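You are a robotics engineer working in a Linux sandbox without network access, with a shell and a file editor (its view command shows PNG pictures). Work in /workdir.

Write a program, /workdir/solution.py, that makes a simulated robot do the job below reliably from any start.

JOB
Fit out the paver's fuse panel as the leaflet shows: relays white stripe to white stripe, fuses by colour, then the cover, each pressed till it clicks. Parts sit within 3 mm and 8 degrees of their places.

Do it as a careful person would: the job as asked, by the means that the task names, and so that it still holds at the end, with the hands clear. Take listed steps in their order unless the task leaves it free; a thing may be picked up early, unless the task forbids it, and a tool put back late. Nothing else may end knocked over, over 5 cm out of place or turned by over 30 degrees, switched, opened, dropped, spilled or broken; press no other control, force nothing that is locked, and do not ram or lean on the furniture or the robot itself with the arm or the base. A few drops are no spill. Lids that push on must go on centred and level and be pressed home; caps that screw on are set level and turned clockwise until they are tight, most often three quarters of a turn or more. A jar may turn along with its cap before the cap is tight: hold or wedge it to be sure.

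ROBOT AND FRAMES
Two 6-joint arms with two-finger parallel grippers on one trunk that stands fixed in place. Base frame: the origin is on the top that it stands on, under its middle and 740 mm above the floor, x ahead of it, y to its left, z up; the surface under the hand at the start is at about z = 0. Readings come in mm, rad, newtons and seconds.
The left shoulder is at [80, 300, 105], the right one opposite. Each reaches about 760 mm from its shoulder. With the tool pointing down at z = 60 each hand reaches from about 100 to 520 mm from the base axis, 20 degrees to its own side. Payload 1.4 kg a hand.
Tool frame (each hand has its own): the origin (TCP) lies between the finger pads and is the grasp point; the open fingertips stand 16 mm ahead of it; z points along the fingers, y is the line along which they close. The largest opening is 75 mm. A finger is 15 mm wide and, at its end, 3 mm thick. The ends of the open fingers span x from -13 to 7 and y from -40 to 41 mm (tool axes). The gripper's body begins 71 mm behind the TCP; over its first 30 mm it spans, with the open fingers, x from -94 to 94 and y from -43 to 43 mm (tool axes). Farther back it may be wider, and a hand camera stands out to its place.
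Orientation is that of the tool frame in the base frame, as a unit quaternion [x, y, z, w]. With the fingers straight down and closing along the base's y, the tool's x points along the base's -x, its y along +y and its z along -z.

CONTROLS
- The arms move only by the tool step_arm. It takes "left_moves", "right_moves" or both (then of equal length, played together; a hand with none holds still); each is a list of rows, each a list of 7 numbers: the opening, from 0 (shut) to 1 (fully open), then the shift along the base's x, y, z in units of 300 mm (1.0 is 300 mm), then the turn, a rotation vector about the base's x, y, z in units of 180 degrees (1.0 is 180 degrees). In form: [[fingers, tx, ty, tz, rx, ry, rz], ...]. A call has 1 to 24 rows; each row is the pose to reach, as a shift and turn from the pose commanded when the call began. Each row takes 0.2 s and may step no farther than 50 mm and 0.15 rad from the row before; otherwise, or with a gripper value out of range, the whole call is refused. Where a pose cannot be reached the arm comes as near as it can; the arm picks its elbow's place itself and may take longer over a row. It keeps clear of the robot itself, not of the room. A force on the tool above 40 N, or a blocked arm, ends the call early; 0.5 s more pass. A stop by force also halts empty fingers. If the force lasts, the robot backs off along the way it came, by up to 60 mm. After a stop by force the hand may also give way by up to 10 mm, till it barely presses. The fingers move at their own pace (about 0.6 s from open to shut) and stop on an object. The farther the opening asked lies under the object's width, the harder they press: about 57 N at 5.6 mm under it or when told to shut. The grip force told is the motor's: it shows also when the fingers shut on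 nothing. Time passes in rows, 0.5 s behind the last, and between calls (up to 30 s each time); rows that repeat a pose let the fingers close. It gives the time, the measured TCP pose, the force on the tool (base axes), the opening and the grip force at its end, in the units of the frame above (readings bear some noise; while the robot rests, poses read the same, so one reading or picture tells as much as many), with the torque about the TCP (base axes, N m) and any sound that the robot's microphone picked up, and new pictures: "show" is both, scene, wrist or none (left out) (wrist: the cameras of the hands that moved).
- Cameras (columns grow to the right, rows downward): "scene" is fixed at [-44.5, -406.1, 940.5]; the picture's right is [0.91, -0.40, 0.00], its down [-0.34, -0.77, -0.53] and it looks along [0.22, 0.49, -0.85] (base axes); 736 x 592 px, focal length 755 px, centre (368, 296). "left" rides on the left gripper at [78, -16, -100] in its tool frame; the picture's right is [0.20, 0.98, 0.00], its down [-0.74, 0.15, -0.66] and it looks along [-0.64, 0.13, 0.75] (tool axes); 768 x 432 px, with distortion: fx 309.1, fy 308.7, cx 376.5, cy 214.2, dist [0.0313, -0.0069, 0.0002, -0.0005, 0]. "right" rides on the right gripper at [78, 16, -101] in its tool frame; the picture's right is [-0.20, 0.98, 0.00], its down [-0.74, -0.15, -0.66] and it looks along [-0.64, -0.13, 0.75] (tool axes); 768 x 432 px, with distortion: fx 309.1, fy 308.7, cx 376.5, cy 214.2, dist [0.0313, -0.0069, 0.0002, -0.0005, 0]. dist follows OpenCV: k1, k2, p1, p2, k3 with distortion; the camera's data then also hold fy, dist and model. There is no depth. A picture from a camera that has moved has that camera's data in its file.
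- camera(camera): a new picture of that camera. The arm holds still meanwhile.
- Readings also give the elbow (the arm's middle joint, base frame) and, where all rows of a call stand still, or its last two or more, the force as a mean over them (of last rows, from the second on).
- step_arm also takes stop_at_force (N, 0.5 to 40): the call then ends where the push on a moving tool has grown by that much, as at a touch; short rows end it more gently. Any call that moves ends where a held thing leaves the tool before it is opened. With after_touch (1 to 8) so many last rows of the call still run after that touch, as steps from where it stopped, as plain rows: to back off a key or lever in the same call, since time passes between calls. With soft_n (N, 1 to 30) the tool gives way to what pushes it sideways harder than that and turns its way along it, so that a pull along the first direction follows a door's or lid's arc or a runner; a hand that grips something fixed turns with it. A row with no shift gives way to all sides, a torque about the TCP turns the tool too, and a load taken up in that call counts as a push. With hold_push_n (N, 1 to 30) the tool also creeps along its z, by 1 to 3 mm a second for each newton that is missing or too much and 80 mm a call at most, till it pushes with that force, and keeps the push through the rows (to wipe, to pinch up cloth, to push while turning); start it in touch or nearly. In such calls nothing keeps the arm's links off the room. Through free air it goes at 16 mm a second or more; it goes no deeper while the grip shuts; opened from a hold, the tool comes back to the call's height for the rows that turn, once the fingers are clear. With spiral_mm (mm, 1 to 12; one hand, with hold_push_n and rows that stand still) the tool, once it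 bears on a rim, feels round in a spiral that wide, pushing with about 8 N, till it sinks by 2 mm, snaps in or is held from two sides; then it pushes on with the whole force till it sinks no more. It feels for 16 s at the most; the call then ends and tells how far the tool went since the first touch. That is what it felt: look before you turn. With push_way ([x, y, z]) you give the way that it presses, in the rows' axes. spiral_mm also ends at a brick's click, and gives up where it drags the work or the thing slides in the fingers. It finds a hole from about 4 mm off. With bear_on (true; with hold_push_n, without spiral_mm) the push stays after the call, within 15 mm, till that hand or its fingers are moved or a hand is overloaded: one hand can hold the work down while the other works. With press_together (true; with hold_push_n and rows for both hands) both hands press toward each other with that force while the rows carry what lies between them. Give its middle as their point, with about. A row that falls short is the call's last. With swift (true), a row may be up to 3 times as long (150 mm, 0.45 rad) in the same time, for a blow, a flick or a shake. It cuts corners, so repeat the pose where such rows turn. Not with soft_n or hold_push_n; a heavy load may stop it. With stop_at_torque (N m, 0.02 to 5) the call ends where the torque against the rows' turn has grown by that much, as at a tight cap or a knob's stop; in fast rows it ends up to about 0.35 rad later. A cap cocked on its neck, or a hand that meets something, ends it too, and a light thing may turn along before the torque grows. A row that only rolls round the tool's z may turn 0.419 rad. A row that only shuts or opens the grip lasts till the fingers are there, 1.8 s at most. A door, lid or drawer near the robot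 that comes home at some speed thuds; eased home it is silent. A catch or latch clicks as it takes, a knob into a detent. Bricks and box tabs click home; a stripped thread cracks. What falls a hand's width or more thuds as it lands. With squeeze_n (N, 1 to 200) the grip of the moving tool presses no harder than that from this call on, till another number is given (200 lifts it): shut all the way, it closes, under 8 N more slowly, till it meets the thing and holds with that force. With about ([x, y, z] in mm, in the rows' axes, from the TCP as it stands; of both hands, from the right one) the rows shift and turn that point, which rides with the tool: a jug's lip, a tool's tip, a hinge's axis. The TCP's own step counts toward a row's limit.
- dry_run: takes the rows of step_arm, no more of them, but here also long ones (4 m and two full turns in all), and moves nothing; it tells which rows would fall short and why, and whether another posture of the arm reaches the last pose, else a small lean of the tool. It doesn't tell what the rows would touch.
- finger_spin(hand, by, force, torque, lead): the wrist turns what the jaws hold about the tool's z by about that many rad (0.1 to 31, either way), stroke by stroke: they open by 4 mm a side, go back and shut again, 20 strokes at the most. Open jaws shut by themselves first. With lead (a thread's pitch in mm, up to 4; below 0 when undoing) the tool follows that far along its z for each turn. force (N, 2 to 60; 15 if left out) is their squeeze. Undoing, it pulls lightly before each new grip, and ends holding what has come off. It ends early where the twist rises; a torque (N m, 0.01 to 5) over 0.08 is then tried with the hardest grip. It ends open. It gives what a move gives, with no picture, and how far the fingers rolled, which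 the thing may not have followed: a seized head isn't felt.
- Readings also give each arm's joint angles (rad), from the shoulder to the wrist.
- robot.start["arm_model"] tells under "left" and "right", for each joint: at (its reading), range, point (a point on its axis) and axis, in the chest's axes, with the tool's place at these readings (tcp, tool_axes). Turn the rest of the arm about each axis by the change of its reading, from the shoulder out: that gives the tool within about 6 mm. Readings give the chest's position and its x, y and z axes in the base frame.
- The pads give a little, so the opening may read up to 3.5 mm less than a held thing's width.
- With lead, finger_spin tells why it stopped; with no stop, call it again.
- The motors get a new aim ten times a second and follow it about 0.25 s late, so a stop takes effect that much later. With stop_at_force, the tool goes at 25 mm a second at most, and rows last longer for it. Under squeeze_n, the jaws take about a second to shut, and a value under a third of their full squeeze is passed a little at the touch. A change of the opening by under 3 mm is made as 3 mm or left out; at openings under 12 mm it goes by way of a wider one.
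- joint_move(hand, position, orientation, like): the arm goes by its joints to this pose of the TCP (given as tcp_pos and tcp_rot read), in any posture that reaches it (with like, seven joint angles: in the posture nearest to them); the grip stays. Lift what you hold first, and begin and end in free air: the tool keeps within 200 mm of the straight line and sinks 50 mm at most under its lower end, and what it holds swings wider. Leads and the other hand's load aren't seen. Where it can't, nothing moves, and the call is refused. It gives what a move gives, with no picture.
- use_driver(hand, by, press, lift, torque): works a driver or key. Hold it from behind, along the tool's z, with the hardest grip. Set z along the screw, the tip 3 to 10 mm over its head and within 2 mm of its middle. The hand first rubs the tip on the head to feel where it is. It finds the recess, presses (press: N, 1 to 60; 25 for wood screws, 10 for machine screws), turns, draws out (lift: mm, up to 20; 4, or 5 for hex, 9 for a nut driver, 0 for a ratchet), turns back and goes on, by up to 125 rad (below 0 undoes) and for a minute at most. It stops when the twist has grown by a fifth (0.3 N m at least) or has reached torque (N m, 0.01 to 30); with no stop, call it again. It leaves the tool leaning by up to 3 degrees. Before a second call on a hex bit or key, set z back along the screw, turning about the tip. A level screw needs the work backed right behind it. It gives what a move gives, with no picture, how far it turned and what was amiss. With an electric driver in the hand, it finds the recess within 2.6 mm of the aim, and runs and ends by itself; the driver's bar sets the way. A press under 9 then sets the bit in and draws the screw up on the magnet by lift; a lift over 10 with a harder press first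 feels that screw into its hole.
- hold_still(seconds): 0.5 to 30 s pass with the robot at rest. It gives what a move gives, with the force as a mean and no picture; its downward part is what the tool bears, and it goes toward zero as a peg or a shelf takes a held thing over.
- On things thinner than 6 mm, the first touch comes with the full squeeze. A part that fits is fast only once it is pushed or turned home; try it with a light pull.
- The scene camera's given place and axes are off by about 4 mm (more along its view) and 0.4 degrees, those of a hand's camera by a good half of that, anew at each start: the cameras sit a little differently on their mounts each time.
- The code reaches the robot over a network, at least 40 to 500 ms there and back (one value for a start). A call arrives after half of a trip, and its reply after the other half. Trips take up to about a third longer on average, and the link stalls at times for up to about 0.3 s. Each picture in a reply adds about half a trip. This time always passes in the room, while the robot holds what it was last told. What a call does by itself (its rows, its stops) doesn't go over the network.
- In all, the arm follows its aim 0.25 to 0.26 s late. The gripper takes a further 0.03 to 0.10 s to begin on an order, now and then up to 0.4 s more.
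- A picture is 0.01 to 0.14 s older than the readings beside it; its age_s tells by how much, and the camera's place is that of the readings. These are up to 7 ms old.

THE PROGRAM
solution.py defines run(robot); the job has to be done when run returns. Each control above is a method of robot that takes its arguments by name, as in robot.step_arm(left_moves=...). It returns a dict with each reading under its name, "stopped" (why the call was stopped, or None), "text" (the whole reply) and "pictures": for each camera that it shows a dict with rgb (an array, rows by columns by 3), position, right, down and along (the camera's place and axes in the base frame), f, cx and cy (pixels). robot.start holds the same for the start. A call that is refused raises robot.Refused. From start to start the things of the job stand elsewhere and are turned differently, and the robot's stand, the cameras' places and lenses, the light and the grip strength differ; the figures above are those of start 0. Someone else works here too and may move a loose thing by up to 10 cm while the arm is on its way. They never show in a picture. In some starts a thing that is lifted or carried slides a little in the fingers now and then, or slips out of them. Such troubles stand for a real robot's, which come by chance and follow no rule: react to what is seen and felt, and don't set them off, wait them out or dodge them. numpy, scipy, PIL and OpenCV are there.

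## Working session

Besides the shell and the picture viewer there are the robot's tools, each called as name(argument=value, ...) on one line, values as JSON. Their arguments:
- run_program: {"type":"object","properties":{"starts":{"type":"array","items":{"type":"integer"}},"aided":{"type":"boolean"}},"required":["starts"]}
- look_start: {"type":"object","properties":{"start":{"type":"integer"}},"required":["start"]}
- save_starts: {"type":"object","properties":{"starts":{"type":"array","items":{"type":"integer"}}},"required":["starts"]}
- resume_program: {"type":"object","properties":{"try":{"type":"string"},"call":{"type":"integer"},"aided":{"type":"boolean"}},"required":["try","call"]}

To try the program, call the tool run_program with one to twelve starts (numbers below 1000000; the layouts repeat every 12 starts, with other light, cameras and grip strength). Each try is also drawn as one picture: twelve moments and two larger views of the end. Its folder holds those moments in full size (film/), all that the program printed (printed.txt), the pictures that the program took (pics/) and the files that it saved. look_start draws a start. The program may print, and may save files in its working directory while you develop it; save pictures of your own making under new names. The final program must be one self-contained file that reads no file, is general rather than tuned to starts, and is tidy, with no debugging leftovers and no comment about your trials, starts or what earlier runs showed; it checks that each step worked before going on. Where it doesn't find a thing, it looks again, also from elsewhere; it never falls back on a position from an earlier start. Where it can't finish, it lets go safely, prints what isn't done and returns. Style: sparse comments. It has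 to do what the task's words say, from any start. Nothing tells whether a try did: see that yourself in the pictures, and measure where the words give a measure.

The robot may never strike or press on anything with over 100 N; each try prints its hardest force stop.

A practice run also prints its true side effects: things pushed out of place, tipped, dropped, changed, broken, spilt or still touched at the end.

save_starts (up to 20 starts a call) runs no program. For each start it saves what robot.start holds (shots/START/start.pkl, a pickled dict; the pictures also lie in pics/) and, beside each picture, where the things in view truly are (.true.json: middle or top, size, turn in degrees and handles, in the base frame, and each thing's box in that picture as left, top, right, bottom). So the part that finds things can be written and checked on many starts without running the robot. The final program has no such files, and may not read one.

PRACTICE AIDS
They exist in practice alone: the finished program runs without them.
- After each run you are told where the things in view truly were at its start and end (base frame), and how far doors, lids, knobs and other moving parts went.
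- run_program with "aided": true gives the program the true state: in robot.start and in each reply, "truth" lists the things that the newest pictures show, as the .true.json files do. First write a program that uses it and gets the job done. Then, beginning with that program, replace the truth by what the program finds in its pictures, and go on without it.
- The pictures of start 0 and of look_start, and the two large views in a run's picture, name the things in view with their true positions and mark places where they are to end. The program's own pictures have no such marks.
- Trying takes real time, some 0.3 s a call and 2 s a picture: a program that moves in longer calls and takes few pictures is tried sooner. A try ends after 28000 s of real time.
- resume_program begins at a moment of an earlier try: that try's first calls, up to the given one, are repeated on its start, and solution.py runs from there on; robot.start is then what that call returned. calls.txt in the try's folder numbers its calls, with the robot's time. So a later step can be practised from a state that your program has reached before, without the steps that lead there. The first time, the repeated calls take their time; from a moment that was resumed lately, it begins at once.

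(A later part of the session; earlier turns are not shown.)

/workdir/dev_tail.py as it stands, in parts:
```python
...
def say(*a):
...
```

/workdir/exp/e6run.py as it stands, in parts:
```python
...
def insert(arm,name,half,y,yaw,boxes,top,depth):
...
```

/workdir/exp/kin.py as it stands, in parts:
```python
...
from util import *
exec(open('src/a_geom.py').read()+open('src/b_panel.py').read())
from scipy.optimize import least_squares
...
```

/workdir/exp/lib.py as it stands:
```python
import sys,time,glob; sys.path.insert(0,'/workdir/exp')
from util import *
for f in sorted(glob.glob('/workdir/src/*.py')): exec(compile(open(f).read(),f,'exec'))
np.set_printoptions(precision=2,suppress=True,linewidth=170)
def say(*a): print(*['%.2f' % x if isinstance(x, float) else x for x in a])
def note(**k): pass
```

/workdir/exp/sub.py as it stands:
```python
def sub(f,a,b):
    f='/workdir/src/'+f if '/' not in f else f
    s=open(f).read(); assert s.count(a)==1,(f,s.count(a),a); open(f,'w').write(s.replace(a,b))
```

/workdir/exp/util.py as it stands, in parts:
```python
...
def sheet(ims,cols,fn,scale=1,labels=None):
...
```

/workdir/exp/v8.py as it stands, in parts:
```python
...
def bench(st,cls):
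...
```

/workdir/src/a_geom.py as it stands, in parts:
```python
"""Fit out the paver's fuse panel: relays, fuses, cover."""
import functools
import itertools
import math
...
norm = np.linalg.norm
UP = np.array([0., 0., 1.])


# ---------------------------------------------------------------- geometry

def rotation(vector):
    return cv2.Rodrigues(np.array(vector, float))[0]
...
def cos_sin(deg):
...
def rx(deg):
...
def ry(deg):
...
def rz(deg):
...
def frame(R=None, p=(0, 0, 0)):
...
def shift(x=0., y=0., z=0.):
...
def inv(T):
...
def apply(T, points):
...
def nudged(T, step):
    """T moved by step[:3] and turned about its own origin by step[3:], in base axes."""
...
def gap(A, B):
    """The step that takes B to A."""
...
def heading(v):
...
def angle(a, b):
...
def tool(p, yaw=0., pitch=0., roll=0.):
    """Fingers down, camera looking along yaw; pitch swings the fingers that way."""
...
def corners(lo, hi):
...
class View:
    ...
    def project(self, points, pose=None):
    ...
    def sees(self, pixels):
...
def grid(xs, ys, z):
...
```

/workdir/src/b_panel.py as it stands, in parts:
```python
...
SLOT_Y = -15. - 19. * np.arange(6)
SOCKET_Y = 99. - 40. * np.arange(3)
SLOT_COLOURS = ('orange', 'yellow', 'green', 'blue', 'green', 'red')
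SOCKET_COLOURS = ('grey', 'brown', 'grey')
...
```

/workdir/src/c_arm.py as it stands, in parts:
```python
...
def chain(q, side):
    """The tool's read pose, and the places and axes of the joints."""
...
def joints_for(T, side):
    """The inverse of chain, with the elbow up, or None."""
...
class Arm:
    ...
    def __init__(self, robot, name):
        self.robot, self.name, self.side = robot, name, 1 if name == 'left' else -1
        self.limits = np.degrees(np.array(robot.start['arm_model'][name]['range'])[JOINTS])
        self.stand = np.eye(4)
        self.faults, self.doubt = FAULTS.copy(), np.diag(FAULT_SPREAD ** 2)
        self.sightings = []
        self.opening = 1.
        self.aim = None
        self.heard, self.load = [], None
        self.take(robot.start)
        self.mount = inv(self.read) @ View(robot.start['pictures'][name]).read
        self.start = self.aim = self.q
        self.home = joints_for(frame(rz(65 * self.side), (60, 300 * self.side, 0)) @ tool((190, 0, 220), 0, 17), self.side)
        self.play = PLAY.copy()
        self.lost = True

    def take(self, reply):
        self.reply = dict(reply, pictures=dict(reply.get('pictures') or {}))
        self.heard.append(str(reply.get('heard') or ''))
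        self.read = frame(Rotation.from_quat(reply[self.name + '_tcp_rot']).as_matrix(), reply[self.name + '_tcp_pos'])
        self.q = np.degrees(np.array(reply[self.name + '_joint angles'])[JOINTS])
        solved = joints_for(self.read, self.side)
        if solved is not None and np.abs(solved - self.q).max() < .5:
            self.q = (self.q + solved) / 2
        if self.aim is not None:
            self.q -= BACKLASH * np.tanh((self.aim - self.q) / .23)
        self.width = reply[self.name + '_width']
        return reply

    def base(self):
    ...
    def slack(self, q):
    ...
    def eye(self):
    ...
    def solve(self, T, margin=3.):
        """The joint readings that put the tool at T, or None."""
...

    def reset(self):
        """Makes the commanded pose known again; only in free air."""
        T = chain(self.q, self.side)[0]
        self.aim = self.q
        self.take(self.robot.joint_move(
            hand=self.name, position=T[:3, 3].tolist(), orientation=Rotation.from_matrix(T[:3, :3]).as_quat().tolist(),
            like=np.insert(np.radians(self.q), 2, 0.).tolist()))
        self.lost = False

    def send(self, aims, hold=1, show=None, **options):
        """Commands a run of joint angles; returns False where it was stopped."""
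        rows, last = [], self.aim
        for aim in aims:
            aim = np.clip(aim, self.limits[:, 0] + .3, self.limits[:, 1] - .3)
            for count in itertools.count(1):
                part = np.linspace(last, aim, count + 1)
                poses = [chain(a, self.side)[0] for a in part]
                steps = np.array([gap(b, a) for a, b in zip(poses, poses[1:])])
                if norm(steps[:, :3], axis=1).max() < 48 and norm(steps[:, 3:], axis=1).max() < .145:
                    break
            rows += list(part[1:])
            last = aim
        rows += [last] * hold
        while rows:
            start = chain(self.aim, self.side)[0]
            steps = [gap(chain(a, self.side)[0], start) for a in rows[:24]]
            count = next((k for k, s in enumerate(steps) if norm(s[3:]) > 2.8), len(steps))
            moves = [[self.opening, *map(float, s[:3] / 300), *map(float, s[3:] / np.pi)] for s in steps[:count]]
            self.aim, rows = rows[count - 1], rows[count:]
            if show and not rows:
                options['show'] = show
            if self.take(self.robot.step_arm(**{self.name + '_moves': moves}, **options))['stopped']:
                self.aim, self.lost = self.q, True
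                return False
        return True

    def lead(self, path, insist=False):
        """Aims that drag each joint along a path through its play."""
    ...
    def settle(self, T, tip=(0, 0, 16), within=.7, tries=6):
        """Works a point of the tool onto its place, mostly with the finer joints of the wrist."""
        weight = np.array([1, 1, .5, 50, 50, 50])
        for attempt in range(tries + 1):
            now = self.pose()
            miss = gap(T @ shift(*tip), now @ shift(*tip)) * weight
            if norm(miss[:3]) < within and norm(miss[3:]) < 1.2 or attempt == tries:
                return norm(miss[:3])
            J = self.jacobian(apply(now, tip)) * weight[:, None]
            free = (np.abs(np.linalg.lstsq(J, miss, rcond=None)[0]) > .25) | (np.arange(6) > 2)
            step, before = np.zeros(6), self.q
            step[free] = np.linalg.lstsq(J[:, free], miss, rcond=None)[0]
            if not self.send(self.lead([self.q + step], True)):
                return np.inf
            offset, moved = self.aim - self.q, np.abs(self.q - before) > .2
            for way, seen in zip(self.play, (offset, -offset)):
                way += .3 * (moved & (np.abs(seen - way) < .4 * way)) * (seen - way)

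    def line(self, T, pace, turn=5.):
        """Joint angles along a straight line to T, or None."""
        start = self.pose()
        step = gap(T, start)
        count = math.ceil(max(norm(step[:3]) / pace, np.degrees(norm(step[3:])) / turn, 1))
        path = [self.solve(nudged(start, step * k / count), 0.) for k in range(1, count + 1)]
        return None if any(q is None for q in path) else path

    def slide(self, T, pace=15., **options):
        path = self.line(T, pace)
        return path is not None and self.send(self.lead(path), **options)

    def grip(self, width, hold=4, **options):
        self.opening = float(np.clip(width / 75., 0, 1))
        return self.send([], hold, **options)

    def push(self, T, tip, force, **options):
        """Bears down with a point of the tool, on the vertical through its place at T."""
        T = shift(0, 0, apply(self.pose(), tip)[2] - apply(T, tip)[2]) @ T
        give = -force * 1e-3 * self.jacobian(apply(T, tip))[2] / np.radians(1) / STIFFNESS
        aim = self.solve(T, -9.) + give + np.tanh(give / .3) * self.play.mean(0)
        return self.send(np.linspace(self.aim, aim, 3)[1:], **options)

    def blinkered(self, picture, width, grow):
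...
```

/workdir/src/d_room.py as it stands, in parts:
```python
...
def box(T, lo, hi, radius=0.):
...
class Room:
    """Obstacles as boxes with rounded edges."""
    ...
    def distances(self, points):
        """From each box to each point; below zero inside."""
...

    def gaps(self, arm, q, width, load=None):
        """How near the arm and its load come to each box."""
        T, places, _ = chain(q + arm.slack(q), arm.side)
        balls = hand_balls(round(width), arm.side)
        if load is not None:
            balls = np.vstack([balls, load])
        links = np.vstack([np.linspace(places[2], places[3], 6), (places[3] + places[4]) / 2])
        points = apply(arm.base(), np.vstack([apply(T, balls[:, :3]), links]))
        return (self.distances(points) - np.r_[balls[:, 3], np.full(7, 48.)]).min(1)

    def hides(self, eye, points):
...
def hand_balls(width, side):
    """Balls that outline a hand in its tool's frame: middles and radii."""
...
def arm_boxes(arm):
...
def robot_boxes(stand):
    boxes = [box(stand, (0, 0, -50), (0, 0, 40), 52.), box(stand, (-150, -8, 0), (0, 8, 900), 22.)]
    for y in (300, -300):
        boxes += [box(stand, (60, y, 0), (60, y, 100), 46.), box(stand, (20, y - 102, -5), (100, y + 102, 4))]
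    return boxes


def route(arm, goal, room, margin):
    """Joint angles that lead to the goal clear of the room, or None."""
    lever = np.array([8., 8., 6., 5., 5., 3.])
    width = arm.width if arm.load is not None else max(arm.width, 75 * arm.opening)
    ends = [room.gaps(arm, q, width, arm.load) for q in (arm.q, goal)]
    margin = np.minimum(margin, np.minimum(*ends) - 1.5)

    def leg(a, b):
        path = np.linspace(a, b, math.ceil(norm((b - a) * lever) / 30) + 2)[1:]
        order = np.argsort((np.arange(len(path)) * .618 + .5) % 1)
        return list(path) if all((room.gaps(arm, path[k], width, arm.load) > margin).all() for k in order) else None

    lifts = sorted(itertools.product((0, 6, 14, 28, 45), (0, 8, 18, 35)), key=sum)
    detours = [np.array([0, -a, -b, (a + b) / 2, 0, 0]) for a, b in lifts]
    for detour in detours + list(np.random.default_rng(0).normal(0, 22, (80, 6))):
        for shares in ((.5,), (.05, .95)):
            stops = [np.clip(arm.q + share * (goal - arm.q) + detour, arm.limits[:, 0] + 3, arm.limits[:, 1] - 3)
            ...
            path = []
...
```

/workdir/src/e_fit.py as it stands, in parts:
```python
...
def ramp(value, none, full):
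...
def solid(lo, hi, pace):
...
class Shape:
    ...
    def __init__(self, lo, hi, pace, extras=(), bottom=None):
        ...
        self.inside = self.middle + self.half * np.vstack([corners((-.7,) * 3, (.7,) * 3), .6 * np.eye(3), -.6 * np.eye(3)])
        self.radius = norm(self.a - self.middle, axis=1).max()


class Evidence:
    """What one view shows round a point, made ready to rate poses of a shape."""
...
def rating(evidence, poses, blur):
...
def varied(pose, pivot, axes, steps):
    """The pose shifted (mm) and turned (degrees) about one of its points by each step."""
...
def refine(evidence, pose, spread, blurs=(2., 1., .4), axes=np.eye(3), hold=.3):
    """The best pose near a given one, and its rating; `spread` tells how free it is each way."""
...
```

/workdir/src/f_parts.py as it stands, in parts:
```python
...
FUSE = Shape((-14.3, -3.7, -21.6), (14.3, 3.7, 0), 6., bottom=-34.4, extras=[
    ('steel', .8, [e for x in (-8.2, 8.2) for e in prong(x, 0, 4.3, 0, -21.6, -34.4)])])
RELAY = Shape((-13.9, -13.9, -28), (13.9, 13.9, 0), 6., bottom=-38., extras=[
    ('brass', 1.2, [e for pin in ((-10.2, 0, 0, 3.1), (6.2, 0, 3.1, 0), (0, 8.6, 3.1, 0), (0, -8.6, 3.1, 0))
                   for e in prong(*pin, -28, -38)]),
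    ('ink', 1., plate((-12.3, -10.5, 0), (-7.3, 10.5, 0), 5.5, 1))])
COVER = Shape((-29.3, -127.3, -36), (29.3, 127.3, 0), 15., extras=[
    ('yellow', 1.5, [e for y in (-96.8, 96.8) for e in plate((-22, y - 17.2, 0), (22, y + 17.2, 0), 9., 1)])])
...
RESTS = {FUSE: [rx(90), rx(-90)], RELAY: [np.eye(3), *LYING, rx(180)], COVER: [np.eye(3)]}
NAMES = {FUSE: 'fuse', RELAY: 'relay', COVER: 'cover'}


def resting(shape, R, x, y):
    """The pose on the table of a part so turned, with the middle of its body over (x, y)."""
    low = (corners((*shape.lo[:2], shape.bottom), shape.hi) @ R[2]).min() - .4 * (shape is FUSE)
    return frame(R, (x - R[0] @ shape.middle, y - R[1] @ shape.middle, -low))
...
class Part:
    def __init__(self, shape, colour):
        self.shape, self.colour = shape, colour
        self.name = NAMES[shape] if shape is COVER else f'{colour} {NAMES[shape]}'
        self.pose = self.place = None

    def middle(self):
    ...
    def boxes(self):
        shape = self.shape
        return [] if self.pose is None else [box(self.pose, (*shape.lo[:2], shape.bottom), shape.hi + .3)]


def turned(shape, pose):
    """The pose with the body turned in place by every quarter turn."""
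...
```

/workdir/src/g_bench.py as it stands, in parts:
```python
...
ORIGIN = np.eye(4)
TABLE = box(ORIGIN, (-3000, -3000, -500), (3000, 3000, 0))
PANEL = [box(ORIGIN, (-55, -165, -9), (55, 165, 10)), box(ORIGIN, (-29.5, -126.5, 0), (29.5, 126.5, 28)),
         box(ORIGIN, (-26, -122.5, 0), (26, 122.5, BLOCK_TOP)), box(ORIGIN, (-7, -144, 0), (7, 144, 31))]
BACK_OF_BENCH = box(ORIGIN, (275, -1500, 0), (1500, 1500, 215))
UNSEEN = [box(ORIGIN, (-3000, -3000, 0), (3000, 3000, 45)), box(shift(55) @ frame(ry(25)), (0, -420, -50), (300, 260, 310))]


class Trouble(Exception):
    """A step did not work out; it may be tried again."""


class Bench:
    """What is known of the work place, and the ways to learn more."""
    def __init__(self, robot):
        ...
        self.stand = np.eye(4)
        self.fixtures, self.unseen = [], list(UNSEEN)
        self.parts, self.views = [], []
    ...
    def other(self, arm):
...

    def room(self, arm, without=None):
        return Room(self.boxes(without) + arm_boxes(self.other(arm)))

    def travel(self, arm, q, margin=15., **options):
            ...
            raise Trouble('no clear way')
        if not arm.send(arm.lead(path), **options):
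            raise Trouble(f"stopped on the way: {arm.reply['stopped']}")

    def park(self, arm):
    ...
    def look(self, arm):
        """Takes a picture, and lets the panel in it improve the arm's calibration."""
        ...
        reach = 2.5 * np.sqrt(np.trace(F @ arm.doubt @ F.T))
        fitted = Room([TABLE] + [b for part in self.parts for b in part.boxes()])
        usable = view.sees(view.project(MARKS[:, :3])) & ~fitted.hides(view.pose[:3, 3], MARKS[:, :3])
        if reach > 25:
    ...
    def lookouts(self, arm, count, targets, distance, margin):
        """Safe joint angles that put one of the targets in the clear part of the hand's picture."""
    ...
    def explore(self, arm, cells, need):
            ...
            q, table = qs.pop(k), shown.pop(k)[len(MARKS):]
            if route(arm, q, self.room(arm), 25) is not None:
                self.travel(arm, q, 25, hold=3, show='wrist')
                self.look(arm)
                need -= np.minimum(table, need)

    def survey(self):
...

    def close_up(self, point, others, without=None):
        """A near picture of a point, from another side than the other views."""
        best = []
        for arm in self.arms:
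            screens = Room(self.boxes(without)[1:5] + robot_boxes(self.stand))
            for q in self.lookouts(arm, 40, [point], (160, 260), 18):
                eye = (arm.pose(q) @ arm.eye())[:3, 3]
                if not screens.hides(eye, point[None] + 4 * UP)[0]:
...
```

```bash
cd /workdir; cp -r src src_ctx3; cat > /tmp/p.py <<'E'
exec(open('/workdir/exp/sub.py').read())
sub('a_geom.py',"import functools\n","import collections\nimport functools\n")
sub('a_geom.py',"UP = np.array([0., 0., 1.])\n",'''UP = np.array([0., 0., 1.])


class Trouble(Exception):
    """A step did not work out; it may be tried again."""
''')
sub('g_bench.py','''class Trouble(Exception):
    """A step did not work out; it may be tried again."""


''','')
# arm
sub('c_arm.py',"self.heard, self.load = [], None","self.clicks, self.part = 0, None")
sub('c_arm.py',"        self.heard.append(str(reply.get('heard') or ''))\n","        self.clicks += any(word in str(reply.get('heard')) for word in ('snap', 'click'))\n")
sub('c_arm.py','''    def reset(self):
        """Makes the commanded pose known again; only in free air."""
        T = chain(self.q, self.side)[0]
        self.aim = self.q
        self.take(self.robot.joint_move(
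            hand=self.name, position=T[:3, 3].tolist(), orientation=Rotation.from_matrix(T[:3, :3]).as_quat().tolist(),
            like=np.insert(np.radians(self.q), 2, 0.).tolist()))
        self.lost = False
''','''    def leeway(self, q, width):
        """How far the hand keeps from the robot's own body."""
        T, places, _ = chain(q, self.side)
        balls = hand_balls(round(width), self.side)
        points, upper = apply(T, balls[:, :3]), places[2] - places[1]
        share = np.clip((points - places[1]) @ upper / (upper @ upper), 0, 1)
        far = np.minimum(norm(points - places[1] - share[:, None] * upper, axis=1) - 40, BODY.distances(points).min(0))
        return min((far - balls[:, 3]).min(), 5 * (132 - q[2]))

    def call(self, name, **arguments):
        try:
            return getattr(self.robot, name)(**arguments)
        except self.robot.Refused as refusal:
            raise Trouble(f'{name} was refused: {refusal}') from None

    def reset(self):
        """Makes the commanded pose known again; only in free air."""
        T = chain(self.q, self.side)[0]
        self.aim = self.q
        self.take(self.call(
            'joint_move', hand=self.name, position=T[:3, 3].tolist(),
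            orientation=Rotation.from_matrix(T[:3, :3]).as_quat().tolist(), like=np.insert(np.radians(self.q), 2, 0.).tolist()))
        self.lost = False
''')
sub('c_arm.py','"""Commands a run of joint angles; returns False where it was stopped."""','"""Commands a run of joint angles."""')
sub('c_arm.py','''            moves = [[self.opening, *map(float, s[:3] / 300), *map(float, s[3:] / np.pi)] for s in steps[:count]]
            self.aim, rows = rows[count - 1], rows[count:]
            if show and not rows:
                options['show'] = show
            if self.take(self.robot.step_arm(**{self.name + '_moves': moves}, **options))['stopped']:
                self.aim, self.lost = self.q, True
                return False
        return True
''','''            moves = {self.name + '_moves': [[self.opening, *map(float, s[:3] / 300), *map(float, s[3:] / np.pi)]
                                            for s in steps[:count]]}
            if len(aims) and min(self.leeway(a, 75) for a in rows[:count]) < 22:
                if 'fall short' in self.call('dry_run', **moves)['text']:
                    raise Trouble('too near the body')
            if show and count == len(rows):
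                options['show'] = show
            reply = self.call('step_arm', **moves, **options)
            self.aim, rows = rows[count - 1], rows[count:]
            self.take(reply)
            if reply['stopped'] or 'out of reach' in reply['text']:
                self.aim, self.lost = self.q, True
                raise Trouble(f"the {self.name} arm stopped: {reply['stopped'] or 'out of reach'}")
''')
sub('c_arm.py','''            if not self.send(self.lead([self.q + step], True)):
                return np.inf
''','''            self.send(self.lead([self.q + step], True))
''')
sub('c_arm.py','''    def line(self, T, pace, turn=5.):
        """Joint angles along a straight line to T, or None."""
        start = self.pose()
        step = gap(T, start)
        count = math.ceil(max(norm(step[:3]) / pace, np.degrees(norm(step[3:])) / turn, 1))
        path = [self.solve(nudged(start, step * k / count), 0.) for k in range(1, count + 1)]
        return None if any(q is None for q in path) else path

    def slide(self, T, pace=15., **options):
        path = self.line(T, pace)
        return path is not None and self.send(self.lead(path), **options)

    def grip(self, width, hold=4, **options):
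        self.opening = float(np.clip(width / 75., 0, 1))
        return self.send([], hold, **options)
''','''    def follow(self, poses, **options):
        path = [self.solve(T, 0.) for T in poses]
        if any(q is None for q in path):
            raise Trouble('out of reach')
        self.send(self.lead(path), **options)

    def slide(self, T, pace=15., **options):
        """Moves the tool along a straight line."""
        start = self.pose()
        step = gap(T, start)
        count = math.ceil(max(norm(step[:3]) / pace, np.degrees(norm(step[3:])) / 5, 1))
        self.follow([nudged(start, step * k / count) for k in range(1, count + 1)], **options)

    def grip(self, width, hold=4, squeeze=200, **options):
        self.opening = float(np.clip(width / 75., 0, 1))
        self.send([], hold, squeeze_n=squeeze, **options)
''')
sub('c_arm.py','''        aim = self.solve(T, -9.) + give + np.tanh(give / .3) * self.play.mean(0)
        return self.send(np.linspace(self.aim, aim, 3)[1:], **options)
''','''        q = self.solve(T, -9.)
        aim = (self.q if q is None else q) + give + np.tanh(give / .3) * self.play.mean(0)
        self.send(np.linspace(self.aim, aim, 3)[1:], **options)
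''')
# room
sub('d_room.py','''    def gaps(self, arm, q, width, load=None):
        """How near the arm and its load come to each box."""
        T, places, _ = chain(q + arm.slack(q), arm.side)
        balls = hand_balls(round(width), arm.side)
        if load is not None:
            balls = np.vstack([balls, load])
        links = np.vstack([np.linspace(places[2], places[3], 6), (places[3] + places[4]) / 2])
        points = apply(arm.base(), np.vstack([apply(T, balls[:, :3]), links]))
        return (self.distances(points) - np.r_[balls[:, 3], np.full(7, 48.)]).min(1)
''','''    def gaps(self, arm, q, width, load=np.zeros((0, 3))):
        """How near the arm and its load come to each box, and last to the robot's own body."""
        T, places, _ = chain(q + arm.slack(q), arm.side)
        balls = hand_balls(round(width), arm.side)
        links = np.vstack([np.linspace(places[2], places[3], 6), (places[3] + places[4]) / 2])
        points = apply(arm.base(), np.vstack([apply(T, balls[:, :3]), links, apply(T, load)]))
        radii = np.r_[balls[:, 3], np.full(7, 48.), np.zeros(len(load))]
        return np.r_[(self.distances(points) - radii).min(1), arm.leeway(q, width) - 8]
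''')
sub('d_room.py','''    for y in (300, -300):
        boxes += [box(stand, (60, y, 0), (60, y, 100), 46.), box(stand, (20, y - 102, -5), (100, y + 102, 4))]
    return boxes
''','''    boxes += [box(stand, (60, y, 0), (60, y, 100), 46.) for y in (300, -300)]
    return boxes + [box(stand, (20, y - 102, -5), (100, y + 102, 4)) for y in (300, -300)]


BODY = Room(robot_boxes(np.eye(4))[:4])
''')
sub('d_room.py','''    width = arm.width if arm.load is not None else max(arm.width, 75 * arm.opening)
    ends = [room.gaps(arm, q, width, arm.load) for q in (arm.q, goal)]
''','''    width = max(arm.width, 75 * arm.opening)
    load = apply(arm.part.held, arm.part.shape.hull) if arm.part else np.zeros((0, 3))
    ends = [room.gaps(arm, q, width, load) for q in (arm.q, goal)]
''')
sub('d_room.py',"room.gaps(arm, path[k], width, arm.load)","room.gaps(arm, path[k], width, load)")
# shape
sub('e_fit.py','''        self.radius = norm(self.a - self.middle, axis=1).max()
''','''        self.radius = norm(self.a - self.middle, axis=1).max()
        self.foot = np.array([lo[0], lo[1], self.bottom])
        self.hull = np.unique([edge[0] for edge in solid(self.foot, hi, 3 * pace)] + list(corners(self.foot, hi)), axis=0)
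''')
# bench
sub('g_bench.py',"UNSEEN = [box(ORIGIN, (-3000, -3000, 0), (3000, 3000, 45)), box(shift(55) @ frame(ry(25)), (0, -420, -50), (300, 260, 310))]",
"CLUTTER = box(ORIGIN, (-3000, -3000, 0), (3000, 3000, 45))\nLEAFLET_ROOM = box(shift(55) @ frame(ry(25)), (0, -420, -50), (300, 260, 310))")
sub('g_bench.py',"[], list(UNSEEN)","[], [LEAFLET_ROOM]")
sub('g_bench.py','''    def room(self, arm, without=None):
        return Room(self.boxes(without) + arm_boxes(self.other(arm)))
''','''    def room(self, arm):
        return Room([*self.boxes(), CLUTTER, *arm_boxes(self.other(arm))])
''')
sub('g_bench.py','''        if not arm.send(arm.lead(path), **options):
            raise Trouble(f"stopped on the way: {arm.reply['stopped']}")
''','''        arm.send(arm.lead(path), **options)
''')
sub('g_bench.py','''        fitted = Room([TABLE] + [b for part in self.parts for b in part.boxes()])
''','''        held = [box(arm.pose() @ arm.part.held, arm.part.shape.foot, arm.part.shape.hi, 2.)] if arm.part else []
        fitted = Room([TABLE, *held] + [b for part in self.parts for b in part.boxes()])
''')
sub('g_bench.py','''            if route(arm, q, self.room(arm), 25) is not None:
                self.travel(arm, q, 25, hold=3, show='wrist')
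                self.look(arm)
                need -= np.minimum(table, need)
''','''            with contextlib.suppress(Trouble):
                self.travel(arm, q, 25, hold=3, show='wrist')
                self.look(arm)
                need -= np.minimum(table, need)
''')
sub('a_geom.py',"import functools\n","import contextlib\nimport functools\n")
sub('g_bench.py','''    def close_up(self, point, others, without=None):
        """A near picture of a point, from another side than the other views."""
        best = []
        for arm in self.arms:
            screens = Room(self.boxes(without)[1:5] + robot_boxes(self.stand))
            for q in self.lookouts(arm, 40, [point], (160, 260), 18):
''','''    def close_up(self, point, others, distance):
        """A picture of a point, from another side than the other views."""
        best, screens = [], Room(PANEL[:3] + robot_boxes(self.stand))
        for arm in self.arms:
            for q in self.lookouts(arm, 40, [point], (distance, distance + 90), 18):
''')
# parts
sub('f_parts.py',"low = (corners((*shape.lo[:2], shape.bottom), shape.hi) @ R[2]).min()","low = (shape.hull @ R[2]).min()")
sub('f_parts.py','''    def __init__(self, shape, colour):
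        self.shape, self.colour = shape, colour
        self.name = NAMES[shape] if shape is COVER else f'{colour} {NAMES[shape]}'
        self.pose = self.place = None
''','''    """Its pose is known on the table or in the panel; in a hand, `held` is its pose in the tool's frame."""

    def __init__(self, shape, colour, y=0.):
        self.shape, self.colour = shape, colour
        self.name = NAMES[shape] if shape is COVER else f'{colour} {NAMES[shape]}'
        self.seats = [frame(rz(a), (0, y, SEATED[shape])) for a in ((0,) if shape is RELAY else (0, 180))]
        self.pose = self.held = self.near = None
        self.fitted = False
        self.failures = []
''')
sub('f_parts.py','''        shape = self.shape
        return [] if self.pose is None else [box(self.pose, (*shape.lo[:2], shape.bottom), shape.hi + .3)]
''','''        return [] if self.pose is None else [box(self.pose, self.shape.foot, self.shape.hi + .3)]
''')
sub('f_parts.py',"NAMES = {FUSE: 'fuse', RELAY: 'relay', COVER: 'cover'}\n","NAMES = {FUSE: 'fuse', RELAY: 'relay', COVER: 'cover'}\nSEATED = {FUSE: 58., RELAY: 54., COVER: 64.}\n")
E
python3 /tmp/p.py
cat >> src/f_parts.py <<'E'


def way_round(evidence, pose):
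    """The pose, or the same body turned in place where that fits the pictures clearly better."""
    shape = evidence[0].shape
    poses = np.array([T for T in turned(shape, pose) if np.abs(np.abs(pose[:3, :3].T @ T[:3, :3]) @ shape.half - shape.half).max() < 1])
    rates, now = rating(evidence, poses, .7), rating(evidence, pose[None], .7)[0]
    say('  way round', float(now), np.sort(rates)[::-1][:3].round())
    return poses[rates.argmax()] if rates.max() > 1.07 * now else pose


def fit_near(evidence, pose, pivot, axes, ranges, spread):
    """The best pose within ranges of shifts and turns, which favours the expected one."""
    steps = np.array(list(itertools.product(*ranges)), float)
    seeds = varied(pose, pivot, axes, steps)
    toll = 8 * np.square(steps / np.maximum(np.abs(steps).max(0), 1e-3)).sum(1)
    order = np.argsort(toll - rating(evidence, seeds, 1.2))[:3]
    fits = [refine(evidence, seeds[k], spread, (1., .4, .25), axes, 1.5) for k in order]
    best = fits[int(np.argmax([rate for _, rate in fits] - toll[order]))][0]
    flipped = way_round(evidence, best)
    return best if flipped is best else refine(evidence, flipped, spread, (1., .4, .25), axes, 1.5)[0]
E
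cat > src/i_plan.py <<'E'


# ---------------------------------------------------------------- planning
# A part goes to its place through grips; between two grips it is set down where the next one is easy.

PAD = np.array([-1., 0., 10.])
HOVER = 45.
STAGE_COST = 1.5
GRIP_POINTS = {FUSE: [(0, 0, -3), (0, 0, -11)], RELAY: [(0, 0, -9), (0, 0, -14)],
               COVER: [(0, 0, -14), (0, 45, -14), (0, -45, -14)]}
LEAN_LIMIT = {FUSE: 36., RELAY: 22., COVER: 10.}
PIVOT_LEAN = 20.

Grip = collections.namedtuple('Grip', 'cost tool held span')
Step = collections.namedtuple('Step', 'cost kind arm goal', defaults=(None,) * 3)
NO_WAY = Step(np.inf)


def span(shape, held):
    """The width of a held part between the fingers."""
    return (shape.hi - shape.foot)[np.abs(held[1, :3]).argmax()]


def lean(held):
    """How far a held part's pins point from along the fingers towards the camera."""
    return heading(-held[[2, 0], 2])


def grips(shape, pose):
    """The grips on a part so turned, with the tool's pose in the part's frame."""
    for axis, way, pitch in itertools.product(range(3), (1, -1), (0, 15, -15, 30, -30, 45, -45)):
        if abs(pose[2, axis]) > .6 or (shape.hi - shape.foot)[axis] > 65:
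            continue
        points = GRIP_POINTS[shape] if axis < 2 else [(x, 0, shape.bottom / 2) for x in (0, 5, -5)]
        for k, point in enumerate(np.array(points, float)):
            T = tool(apply(pose, point), heading(way * pose[:3, axis]) - 90, pitch) @ shift(*-PAD)
            T[2, 3] += max(0., .8 - apply(T, [(6, 0, 16), (-9, 0, 16)])[:, 2].min())
            held = inv(T) @ pose
            R = rotation(np.cross(way * held[:3, axis], (0, 1, 0))) @ held[:3, :3]
            cost = abs(pitch) / (40 if shape is FUSE else 150) + .15 * (k > 0) + 1.2 * (axis == 2)
            yield Grip(cost, inv(held), frame(R, apply(held, point) - R @ point), (shape.hi - shape.foot)[axis])


def pivot_point(held):
    """Where a fuse turns between the pads, and how far that is from its tips."""
    depth = apply(inv(held), (.5, 0, 12.5))[2]
    return apply(held, (0, 0, depth)), depth - FUSE.bottom


def pivot_path(held, y):
    """Tool poses that stand a fuse up against the far wall of the block; the first is just short of the wall."""
    point, length = pivot_point(held)
    pitch = min(40., lean(held) - 4)
    stages = [(tilt, pitch) for tilt in np.linspace(lean(held) - pitch, 0, 11)] + [(0, p) for p in np.linspace(pitch, 0, 11)[1:]]
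    path = [tool((26.2, y, 29) + length * ry(tilt) @ UP, 0, p) @ shift(*-point) for tilt, p in stages]
    return [shift(5) @ path[0]] + path


def pivoted(held):
    point = pivot_point(held)[0]
    return shift(*point) @ frame(ry(PIVOT_LEAN - lean(held))) @ shift(*-point) @ held


class Plan:
    """Finds the next step of the easiest way to bring one part to its place."""

    def __init__(self, bench, part):
        self.arms, self.part, self.shape = bench.arms, part, part.shape
        self.room = Room(bench.boxes(part))
        self.rng = np.random.default_rng(len(part.failures))
        spots = grid(np.arange(-290, 121, 30), np.arange(-440, 441, 30), 6).reshape(-1, 3)
        self.clutter = Room(bench.boxes(part)[1:])
        self.spots = spots[self.clutter.distances(spots).min(0) > 42]
        self.memory = {}

    def strain(self, arm, T, width):
        """How awkward a pose of the tool is; infinite where it cannot be taken."""
        q = arm.solve(T)
        above = None if q is None else arm.solve(shift(0, 0, HOVER) @ T)
        if above is None:
            return np.inf
        gaps = self.room.gaps(arm, q, width)
        own = min(gaps[-1], arm.leeway(above, width) - 8)
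        if min(gaps.min(), own) < .3:
            return np.inf
        ends = min(np.minimum(a - arm.limits[:, 0], arm.limits[:, 1] - a).min() for a in (q, above))
        failures = sum(norm(gap(T, F) * (1, 1, 1, 60, 60, 60)) < 14 for who, F in self.part.failures if who is arm)
        return (1.2 * ramp(gaps[1:-1].min(), 9, 0) ** 2 + 1.5 * ramp(own, 15, 0) + .6 * ramp(ends, 12, 3)
                + .8 * ramp(q[2], 60, 28) + abs(q[4] - 90) / 250 + 1.2 * failures)

    def reach(self, arm, pose, grip):
        """The cost of taking a grip, with the tool's pose and the opening for it."""
        best = (np.inf, None, None)
        if arm.solve(pose @ grip.tool) is not None:
            for rise, spare in itertools.product((0., 1.5, 3.2), (17., 10., 5.)):
                T, width, toll = shift(0, 0, rise) @ pose @ grip.tool, min(grip.span + spare, 75.), rise / 6 + (17 - spare) / 25
                if toll < best[0]:
                    best = min(best, (toll + self.strain(arm, T, width), T, width), key=lambda entry: entry[0])
        return best

    def insertion(self, arm, held):
        best = NO_WAY
        for seat in self.part.seats:
            T = seat @ inv(held)
            slant = angle(T[:3, 2], -UP)
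            if slant < LEAN_LIMIT[self.shape] and norm(apply(inv(held), PAD)[:2]) < 20:
                cost = self.strain(arm, T, span(self.shape, held) + 7) + .8 * ramp(slant / LEAN_LIMIT[self.shape], .6, 1)
                best = min(best, Step(cost, 'insert', arm, seat), key=lambda step: step.cost)
        return best

    def pivot(self, arm, held):
        best = NO_WAY
        if self.shape is FUSE and abs(held[1, 0]) > .9 and 30 < lean(held) < 125 and pivot_point(held)[1] > 25:
            for y in range(-100, 101, 25):
                path = pivot_path(held, y)
                cost = max(self.strain(arm, path[k], 29) for k in (0, 11, -1)) + abs(y - self.part.seats[0][1, 3]) / 2000
                best = min(best, Step(cost, 'pivot', arm, y), key=lambda step: step.cost)
            best = best._replace(cost=best.cost + .3 + self.insertion(arm, pivoted(held)).cost)
        return best

    def regrips(self, rest, stages):
        """The grips that lead on from a resting part, the most promising first."""
        key = (rest.round(2).tobytes(), stages)
        if key not in self.memory:
            options = [(grip.cost + self.from_hand(arm, grip.held, stages).cost, arm, grip)
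                       for grip in grips(self.shape, resting(self.shape, rest, 0, 0)) for arm in self.arms]
            self.memory[key] = sorted((o for o in options if o[0] < np.inf), key=lambda o: o[0])[:8]
        return self.memory[key]

    def staging(self, arm, held, stages):
        rests = [R for R in RESTS[self.shape] if angle((R @ held[:3, :3].T)[:, 2], -UP) < 56
                 and abs((R @ held[:3, :3].T)[2, 1]) < .2 and self.regrips(R, stages - 1)]
        best, found = NO_WAY, 0
        for _ in range(1500 if rests and len(self.spots) else 0):
            rest, spot = rests[self.rng.integers(len(rests))], self.spots[self.rng.integers(len(self.spots))]
            pose = resting(self.shape, rz(self.rng.uniform(0, 360)) @ rest, *spot[:2])
            T = shift(0, 0, 2) @ pose @ inv(held)
            cost = STAGE_COST + norm(spot) / 1500 + self.strain(arm, T, min(span(self.shape, held) + 16, 75))
            if cost == np.inf or self.clutter.distances(apply(pose, self.shape.hull)).min() < 14:
                continue
            onward = np.inf
            for later, taker, grip in self.regrips(rest, stages - 1):
                if later < onward:
                    onward = min(onward, later + self.strain(taker, pose @ grip.tool, min(grip.span + 20, 75)))
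            found += onward < np.inf
            best = min(best, Step(cost + onward, 'set down', arm, pose), key=lambda step: step.cost)
            if found == 20:
                break
        return best

    def from_hand(self, arm, held, stages):
        key = (arm.name, (held.round(2) + 0.).tobytes(), stages)
        if key not in self.memory:
            if stages == 0:
                steps = [self.insertion(arm, held), self.pivot(arm, held)]
            else:
                steps = [self.from_hand(arm, held, stages - 1)]
                if steps[0].cost > STAGE_COST * stages + .5:
                    steps.append(self.staging(arm, held, stages))
            self.memory[key] = min(steps, key=lambda step: step.cost)
        return self.memory[key]

    def from_table(self, pose):
        options = [(grip.cost + cost, arm, grip._replace(tool=inv(pose) @ T), width)
                   for grip in grips(self.shape, pose) for arm in self.arms
                   for cost, T, width in [self.reach(arm, pose, grip)] if cost < np.inf]
        options.sort(key=lambda option: option[0])
        best = NO_WAY
        for stages in range(4):
            for cost, arm, grip, width in options:
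                if cost + STAGE_COST * stages + .5 * (stages > 0) < best.cost:
                    cost += self.from_hand(arm, grip.held, stages).cost
                    best = min(best, Step(cost, 'take', arm, (grip, width)), key=lambda step: step.cost)
        return best
E
cat > exp/w7.py <<'E'
exec(open('/workdir/exp/v8.py').read())
def setup(st,cls=Finder):
    D,b=bench(st,cls); F=pickle.load(open(f'exp/found{st}.pkl','rb'))
    b.fixtures=F['fixtures']; b.unseen=[]
    b.parts=[Part(RELAY,c,y) for c,y in zip(SOCKET_COLOURS,SOCKET_Y)]+[Part(FUSE,c,y) for c,y in zip(SLOT_COLOURS,SLOT_Y)]+[Part(COVER,'dark')]
    for p,T in zip(b.parts,F['poses']): p.pose=T
    if st==34: b.parts[2].pose=resting(RELAY,rz(30)@rx(-90),-249,5)
    return D,b
if sys.argv[0].endswith('w7.py'):
  for st in map(int,sys.argv[1:]):
    D,b=setup(st); print('--- layout',st%12)
    for p in b.parts:
        t0=time.time(); line=[]; first=None
        for k in range(8):
            s=Plan(b,p).from_table(p.pose) if p.held is None else Plan(b,p).from_hand(arm,p.held,3)
            if first is None: first=s.cost
            if s.kind is None: line.append('NO WAY'); break
            arm=s.arm
            if s.kind=='take':
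                g,w=s.goal; T=p.pose@g.tool; p.held=g.held; p.pose=None
                line.append('%s(ax%d th%.0f tilt%.0f sp%.0f)'%(arm.name[0].upper(),np.abs(g.held[1,:3]).argmax(),lean(g.held),angle(T[:3,2],-UP),w-g.span))
            elif s.kind=='pivot': p.held=pivoted(p.held); line.append('pv%d'%s.goal)
            elif s.kind=='set down': p.pose=s.goal; p.held=None; line.append('dn(%d,%d)'%tuple(p.middle()[:2]))
            else: line.append('ins %.1f'%s.cost); break
        p.pose=p.seats[0]; p.held=None
        print(' %-12s %.1f %2.0fs'%(p.name,first,time.time()-t0),' '.join(line))
E
export OMP_NUM_THREADS=1 OPENBLAS_NUM_THREADS=1; (timeout 500 python3 -u exp/w7.py 24 > /tmp/a.txt 2>&1 &  timeout 500 python3 -u exp/w7.py 26 > /tmp/b.txt 2>&1; wait); cat /tmp/a.txt /tmp/b.txt
```

```text
--- layout 0
 grey relay   4.7  8s L(ax0 th-105 tilt15 sp17) dn(100,280) L(ax0 th45 tilt45 sp17) dn(-50,-230) L(ax1 th-0 tilt0 sp17) ins 0.5
 brown relay  3.6  2s R(ax0 th-45 tilt45 sp17) dn(-200,-260) L(ax0 th-0 tilt0 sp17) ins 0.5
 grey relay   3.0  2s R(ax0 th-45 tilt45 sp17) dn(-200,-230) L(ax0 th-0 tilt0 sp17) ins 0.5
 orange fuse  1.2  0s L(ax0 th105 tilt15 sp17) pv-25 ins 0.1
 yellow fuse  1.4  1s L(ax0 th90 tilt0 sp17) pv-50 ins 0.1
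 green fuse   4.4  3s R(ax2 th55 tilt15 sp17) dn(-20,-230) L(ax0 th90 tilt0 sp17) pv-25 ins 0.1
 blue fuse    0.5  0s L(ax0 th15 tilt15 sp17) ins 0.1
 green fuse   inf  1s NO WAY
 red fuse     2.3  1s L(ax0 th120 tilt30 sp10) pv-25 ins 0.1
 cover        0.0  0s L(ax0 th-0 tilt0 sp16) ins 0.0
--- layout 2
 grey relay   5.8 21s L(ax0 th-120 tilt30 sp17) dn(-20,430) L(ax0 th45 tilt45 sp17) dn(100,70) L(ax1 th-0 tilt0 sp17) ins 0.5
 brown relay  4.6 19s R(ax0 th90 tilt0 sp17) dn(-20,-440) R(ax0 th45 tilt45 sp17) dn(-140,40) L(ax0 th-0 tilt0 sp17) ins 0.5
 grey relay   4.7 10s L(ax0 th90 tilt0 sp17) dn(40,370) L(ax0 th45 tilt45 sp17) dn(10,370) L(ax0 th-0 tilt0 sp17) ins 0.5
 orange fuse  0.2  0s L(ax1 th0 tilt0 sp17) ins 0.1
 yellow fuse  4.4  4s R(ax2 th11 tilt0 sp17) dn(-110,10) L(ax0 th90 tilt0 sp17) pv50 ins 0.1
 green fuse   0.7  1s L(ax0 th90 tilt0 sp17) pv50 ins 0.1
 blue fuse    2.9  1s L(ax0 th104 tilt45 sp17) pv50 ins 0.1
 green fuse   2.3  2s R(ax0 th-90 tilt0 sp17) dn(-200,-50) L(ax0 th90 tilt0 sp17) pv50 ins 0.1
 red fuse     2.7  2s L(ax0 th-75 tilt15 sp17) dn(-110,10) L(ax0 th90 tilt0 sp17) pv50 ins 0.1
 cover        0.0  0s L(ax0 th-0 tilt0 sp16) ins 0.0
```

```bash
cd /workdir; cat > exp/w8.py <<'E'
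exec(open('/workdir/exp/w7.py').read())
D,b=setup(24)
p=apply(b.stand,(0,0,30))
vs=[v for v in D['views'] if (p-v.pose[:3,3])@v.pose[:3,2]>40 and v.sees(v.project(p+corners((-40,-40,-20),(40,40,30)))).mean()>.8]
vs=sorted(vs,key=lambda v:norm(v.pose[:3,3]-p))[:6]
ims=[]
for v in vs:
    im=np.ascontiguousarray(v.rgb[:,:,::-1]).copy()
    for z in (0,20,40,60):
        for a in range(0,360,10):
            c=v.project(apply(b.stand,(52*cos_sin(a)[0],52*cos_sin(a)[1],z))); cv2.circle(im,tuple(int(x) for x in c.round()),0,(255,0,255) if z%40==0 else (0,255,255),-1)
    ims.append(cv2.getRectSubPix(im,(260,260),tuple(map(float,v.project(p)))))
sheet(ims,3,'v/a.png',2)
E
python3 exp/w8.py
```

```text
(no output)
```

View /workdir/v/a.png

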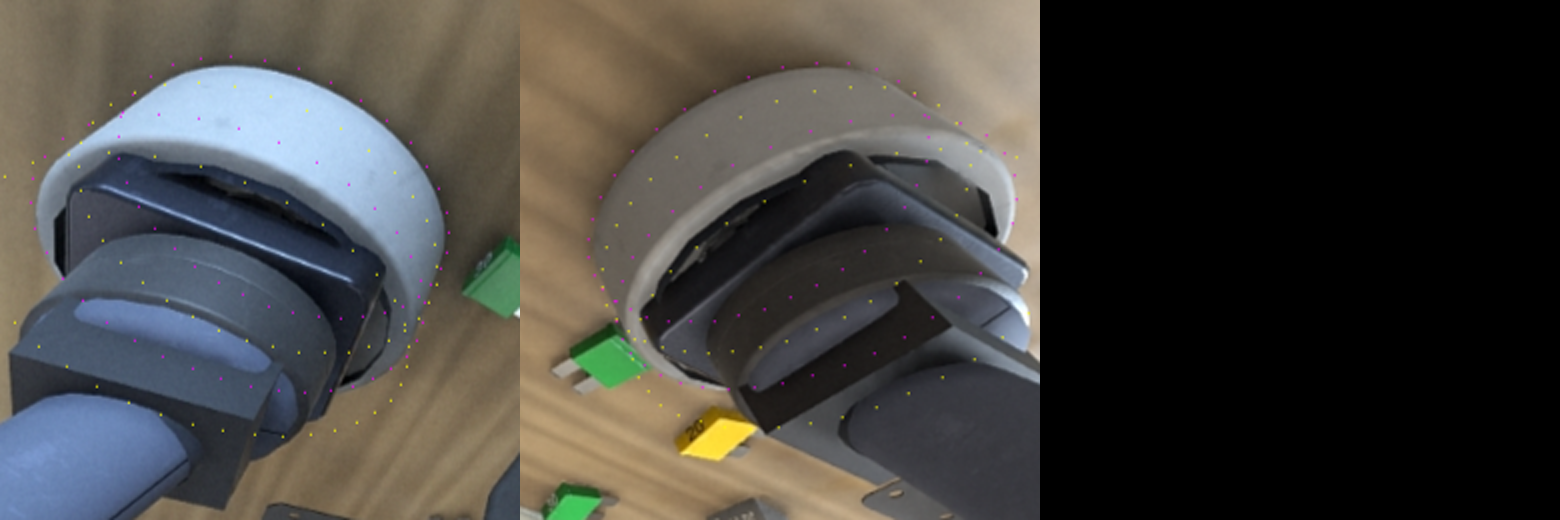

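```bash
cd /workdir; cat > exp/e10run.py <<'E'
def run(robot):
    b=Bench(robot); L,R=b.arms
    for a in b.arms: a.reset()
    R.send(R.lead([R.solve(tool((260,-300,200),0,10))])); R.send(R.lead([R.home]))
    q0=joints_for(tool((200,40,120),-70,0),1)
    L.send([joints_for(tool((260,300,180),0,0),1),q0])
    rng=np.random.default_rng(0); out=[]
    start=chain(L.aim,1)[0]
    while len(out)<700:
        a=rng.uniform(-50,60); r=rng.uniform(52,115)
        p=np.array([r*cos_sin(a)[0],r*cos_sin(a)[1],rng.uniform(0,12)])
        T=tool(p,-85+rng.uniform(-115,115),rng.uniform(-45,45),0)@shift(0,0,-16)
        q=joints_for(T,1)
        if q is None or (q<L.limits[:,0]+2).any() or (q>L.limits[:,1]-2).any(): continue
        op=float(rng.choice([0,.55])); lee=L.leeway(q,op*75)
        if not -14<lee<28: continue
        qs=q0+(q-q0)*(np.linspace(0,1,9)[1:]**.6)[:,None]
        steps=[gap(chain(a,1)[0],start) for a in qs]
        if max(norm(s[3:]) for s in steps)>2.9: continue
        try: r=robot.dry_run(left_moves=[[op,*map(float,s[:3]/300),*map(float,s[3:]/np.pi)] for s in steps])
        except robot.Refused: continue
        out.append((qs,op,r['text']))
    pickle.dump(out,open('dry.pkl','wb'))
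    say(out[0][2])
E
python3 build.py dev exp/e10run.py
```

```text
1624 lines
```

run_program(starts=[0])

```text
start 0: the program ran to its end; ended at 47 s after 705 calls; force stops 0; side effects: none; picture: runs/017_start0/film.png
truly, at the start (base frame, mm): orange fuse middle [333.0, -101.0, 4.0], turned 75.0 degrees; yellow fuse middle [88.0, 98.0, 4.0], turned 103.0 degrees; green fuse middle [171.0, 84.0, 4.0], turned 107.0 degrees; blue fuse middle [198.0, -138.0, 22.0], turned 61.0 degrees; green fuse middle [81.0, 10.0, 4.0], turned -13.0 degrees; red fuse middle [124.0, -186.0, 4.0], turned 117.0 degrees; grey relay middle [232.0, 326.0, 14.0], turned -12.0 degrees; brown relay middle [219.0, 159.0, 14.0], turned 79.0 degrees; grey relay middle [135.0, 174.0, 14.0], turned 84.0 degrees; fuse panel cover middle [240.0, 436.0, 18.0], turned 8.0 degrees; terminals box middle [665.0, -330.0, 30.0], turned -95.0 degrees; fuse panel leaflet middle [534.0, -21.0, 133.0], turned -96.0 degrees; contact cleaner can middle [665.0, 650.0, 99.0], turned -70.0 degrees
truly, at the end (base frame, mm): orange fuse middle [333.0, -101.0, 4.0], turned 75.0 degrees; yellow fuse middle [88.0, 98.0, 4.0], turned 103.0 degrees; green fuse middle [171.0, 84.0, 4.0], turned 107.0 degrees; blue fuse middle [198.0, -138.0, 22.0], turned 61.0 degrees; green fuse middle [81.0, 10.0, 4.0], turned -13.0 degrees; grey relay middle [232.0, 326.0, 14.0], turned -12.0 degrees; brown relay middle [219.0, 159.0, 14.0], turned 79.0 degrees; grey relay middle [135.0, 174.0, 14.0], turned 84.0 degrees; fuse panel cover middle [240.0, 436.0, 18.0], turned 8.0 degrees; fuse panel leaflet middle [534.0, -21.0, 133.0], turned -96.0 degrees
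[705] every row is in reach

calls 706 pics 3 cpu 3
```

```bash
cd /workdir; cat > exp/w9.py <<'E'
exec(open('/workdir/exp/lib.py').read())
import re
from scipy.optimize import minimize
out=pickle.load(open('runs/017_start0/dry.pkl','rb'))
S=[]
for qs,op,t in out:
    bad='every row is in reach' not in t
    if bad and not re.search(r'8 \(row',t): continue
    T,pl,_=chain(qs[-1],1); balls=hand_balls(round(75*op),1); P=apply(T,balls[:,:3])
    m=re.search(r'short by ([\d.]+) mm and ([\d.]+)',t)
    S.append((bad,P,balls[:,3],T,op,t))
y=np.array([s[0] for s in S]); print(len(S),y.mean())
def cyl(P,r,h):
    a=np.hypot(P[:,0],P[:,1])-r; b=P[:,2]-h
    return np.hypot(np.maximum(a,0),np.maximum(b,0))+np.minimum(np.maximum(a,b),0)
def model(x):
    return np.array([(np.minimum.reduce([cyl(P,x[0],x[1]),cyl(P,x[2],x[3]),cyl(P,x[4],900)])-r).min() for _,P,r,*_ in S])
def loss(x):
    g=model(x); return np.logaddexp(0,np.where(y,g,-g)/2).mean()
r=minimize(loss,[60,50,50,110,35],method='Powell',options=dict(xtol=.3,ftol=1e-3)); print(r.x,r.fun)
g=model(r.x)
for lo in range(-20,24,4):
    m=(g>=lo)&(g<lo+4); print(lo,m.sum(),y[m].sum())
for k in np.argsort(-g*y)[:8]:
    s=S[k]; print(g[k].round(1),s[3][:3,3].round(),s[3][:3,2].round(1),s[3][:3,0].round(1),s[4],s[5][30:130])
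for k in np.argsort(g*~y)[:6]:
    s=S[k]; print(g[k].round(1),s[3][:3,3].round(),s[3][:3,2].round(1),s[3][:3,0].round(1),s[4],s[5][:30])
E
python3 exp/w9.py
```

```text
699 0.5336194563662375
[52.69 88.75 44.73 97.96 11.15] 0.6059747587062029
-20 38 35
-16 73 68
-12 92 82
-8 84 74
-4 81 46
0 69 23
4 62 16
8 47 10
12 42 2
16 29 1
20 31 2
23.3 [ 65. -76.  22.] [-0.2  0.3 -0.9] [-0.6  0.8  0.3] 0.55 w 8 (row 8: the arm would meet the robot's body; short by 13.0 mm and 0.035 rad; no clear posture re
20.4 [88. 13. 23.] [-0.2  0.3 -0.9] [-0.5  0.7  0.4] 0.0 w 8 (row 8: the arm would meet the robot's body; short by 6.0 mm and 0.017 rad; no clear posture rea
16.5 [92. 10. 24.] [-0.2  0.4 -0.9] [-0.4  0.8  0.5] 0.0 w 8 (row 8: the arm would meet the robot's body; short by 4.0 mm and 0.017 rad; no clear posture rea
12.7 [ 65. -37.  17.] [-0.6 -0.3 -0.7] [-0.6 -0.3  0.7] 0.0 w 8 (row 8: the arm would meet the robot's body; short by 7.0 mm and 0.14 rad; no clear posture reac
12.0 [73. 38. 20.] [-0.4  0.5 -0.8] [-0.5  0.6  0.6] 0.0 w 7, 8 (row 7: the arm would meet the robot's body; short by 10.0 mm and 0.052 rad; no clear posture
11.9 [72. 30. 26.] [-0.3  0.2 -0.9] [-0.8  0.4  0.3] 0.0 w 8 (row 8: the arm would meet the robot's body; short by 13.0 mm and 0.07 rad; no clear posture rea
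11.1 [ 70. -59.  22.] [-0.6 -0.2 -0.8] [ 0.7  0.3 -0.6] 0.0 w 8 (row 8: the arm would meet the robot's body; short by 18.0 mm and 0.14 rad; no clear posture rea
11.1 [ 70. -63.  16.] [ 0.1  0.3 -1. ] [0.3 0.9 0.3] 0.0 w 8 (row 8: the arm would meet the robot's body; short by 10.0 mm and 0.035 rad; no clear posture re
-21.7 [96. 52. 15.] [ 0.4 -0.  -0.9] [-0.9  0.1 -0.4] 0.55 every row is in reach
-21.1 [101.  -2.  15.] [ 0.4 -0.3 -0.9] [-0.7  0.5 -0.4] 0.55 every row is in reach
-19.4 [98. 36. 21.] [ 0.6 -0.2 -0.8] [-0.8  0.2 -0.6] 0.0 every row is in reach
-16.5 [100. -18.  16.] [ 0.3 -0.3 -0.9] [-0.6  0.7 -0.4] 0.0 every row is in reach
-16.3 [104. -16.  24.] [ 0.4 -0.4 -0.8] [-0.6  0.6 -0.6] 0.55 every row is in reach
-15.3 [ 81. -44.  18.] [ 0.1 -0.1 -1. ] [-0.4  0.9 -0.2] 0.55 every row is in reach
```

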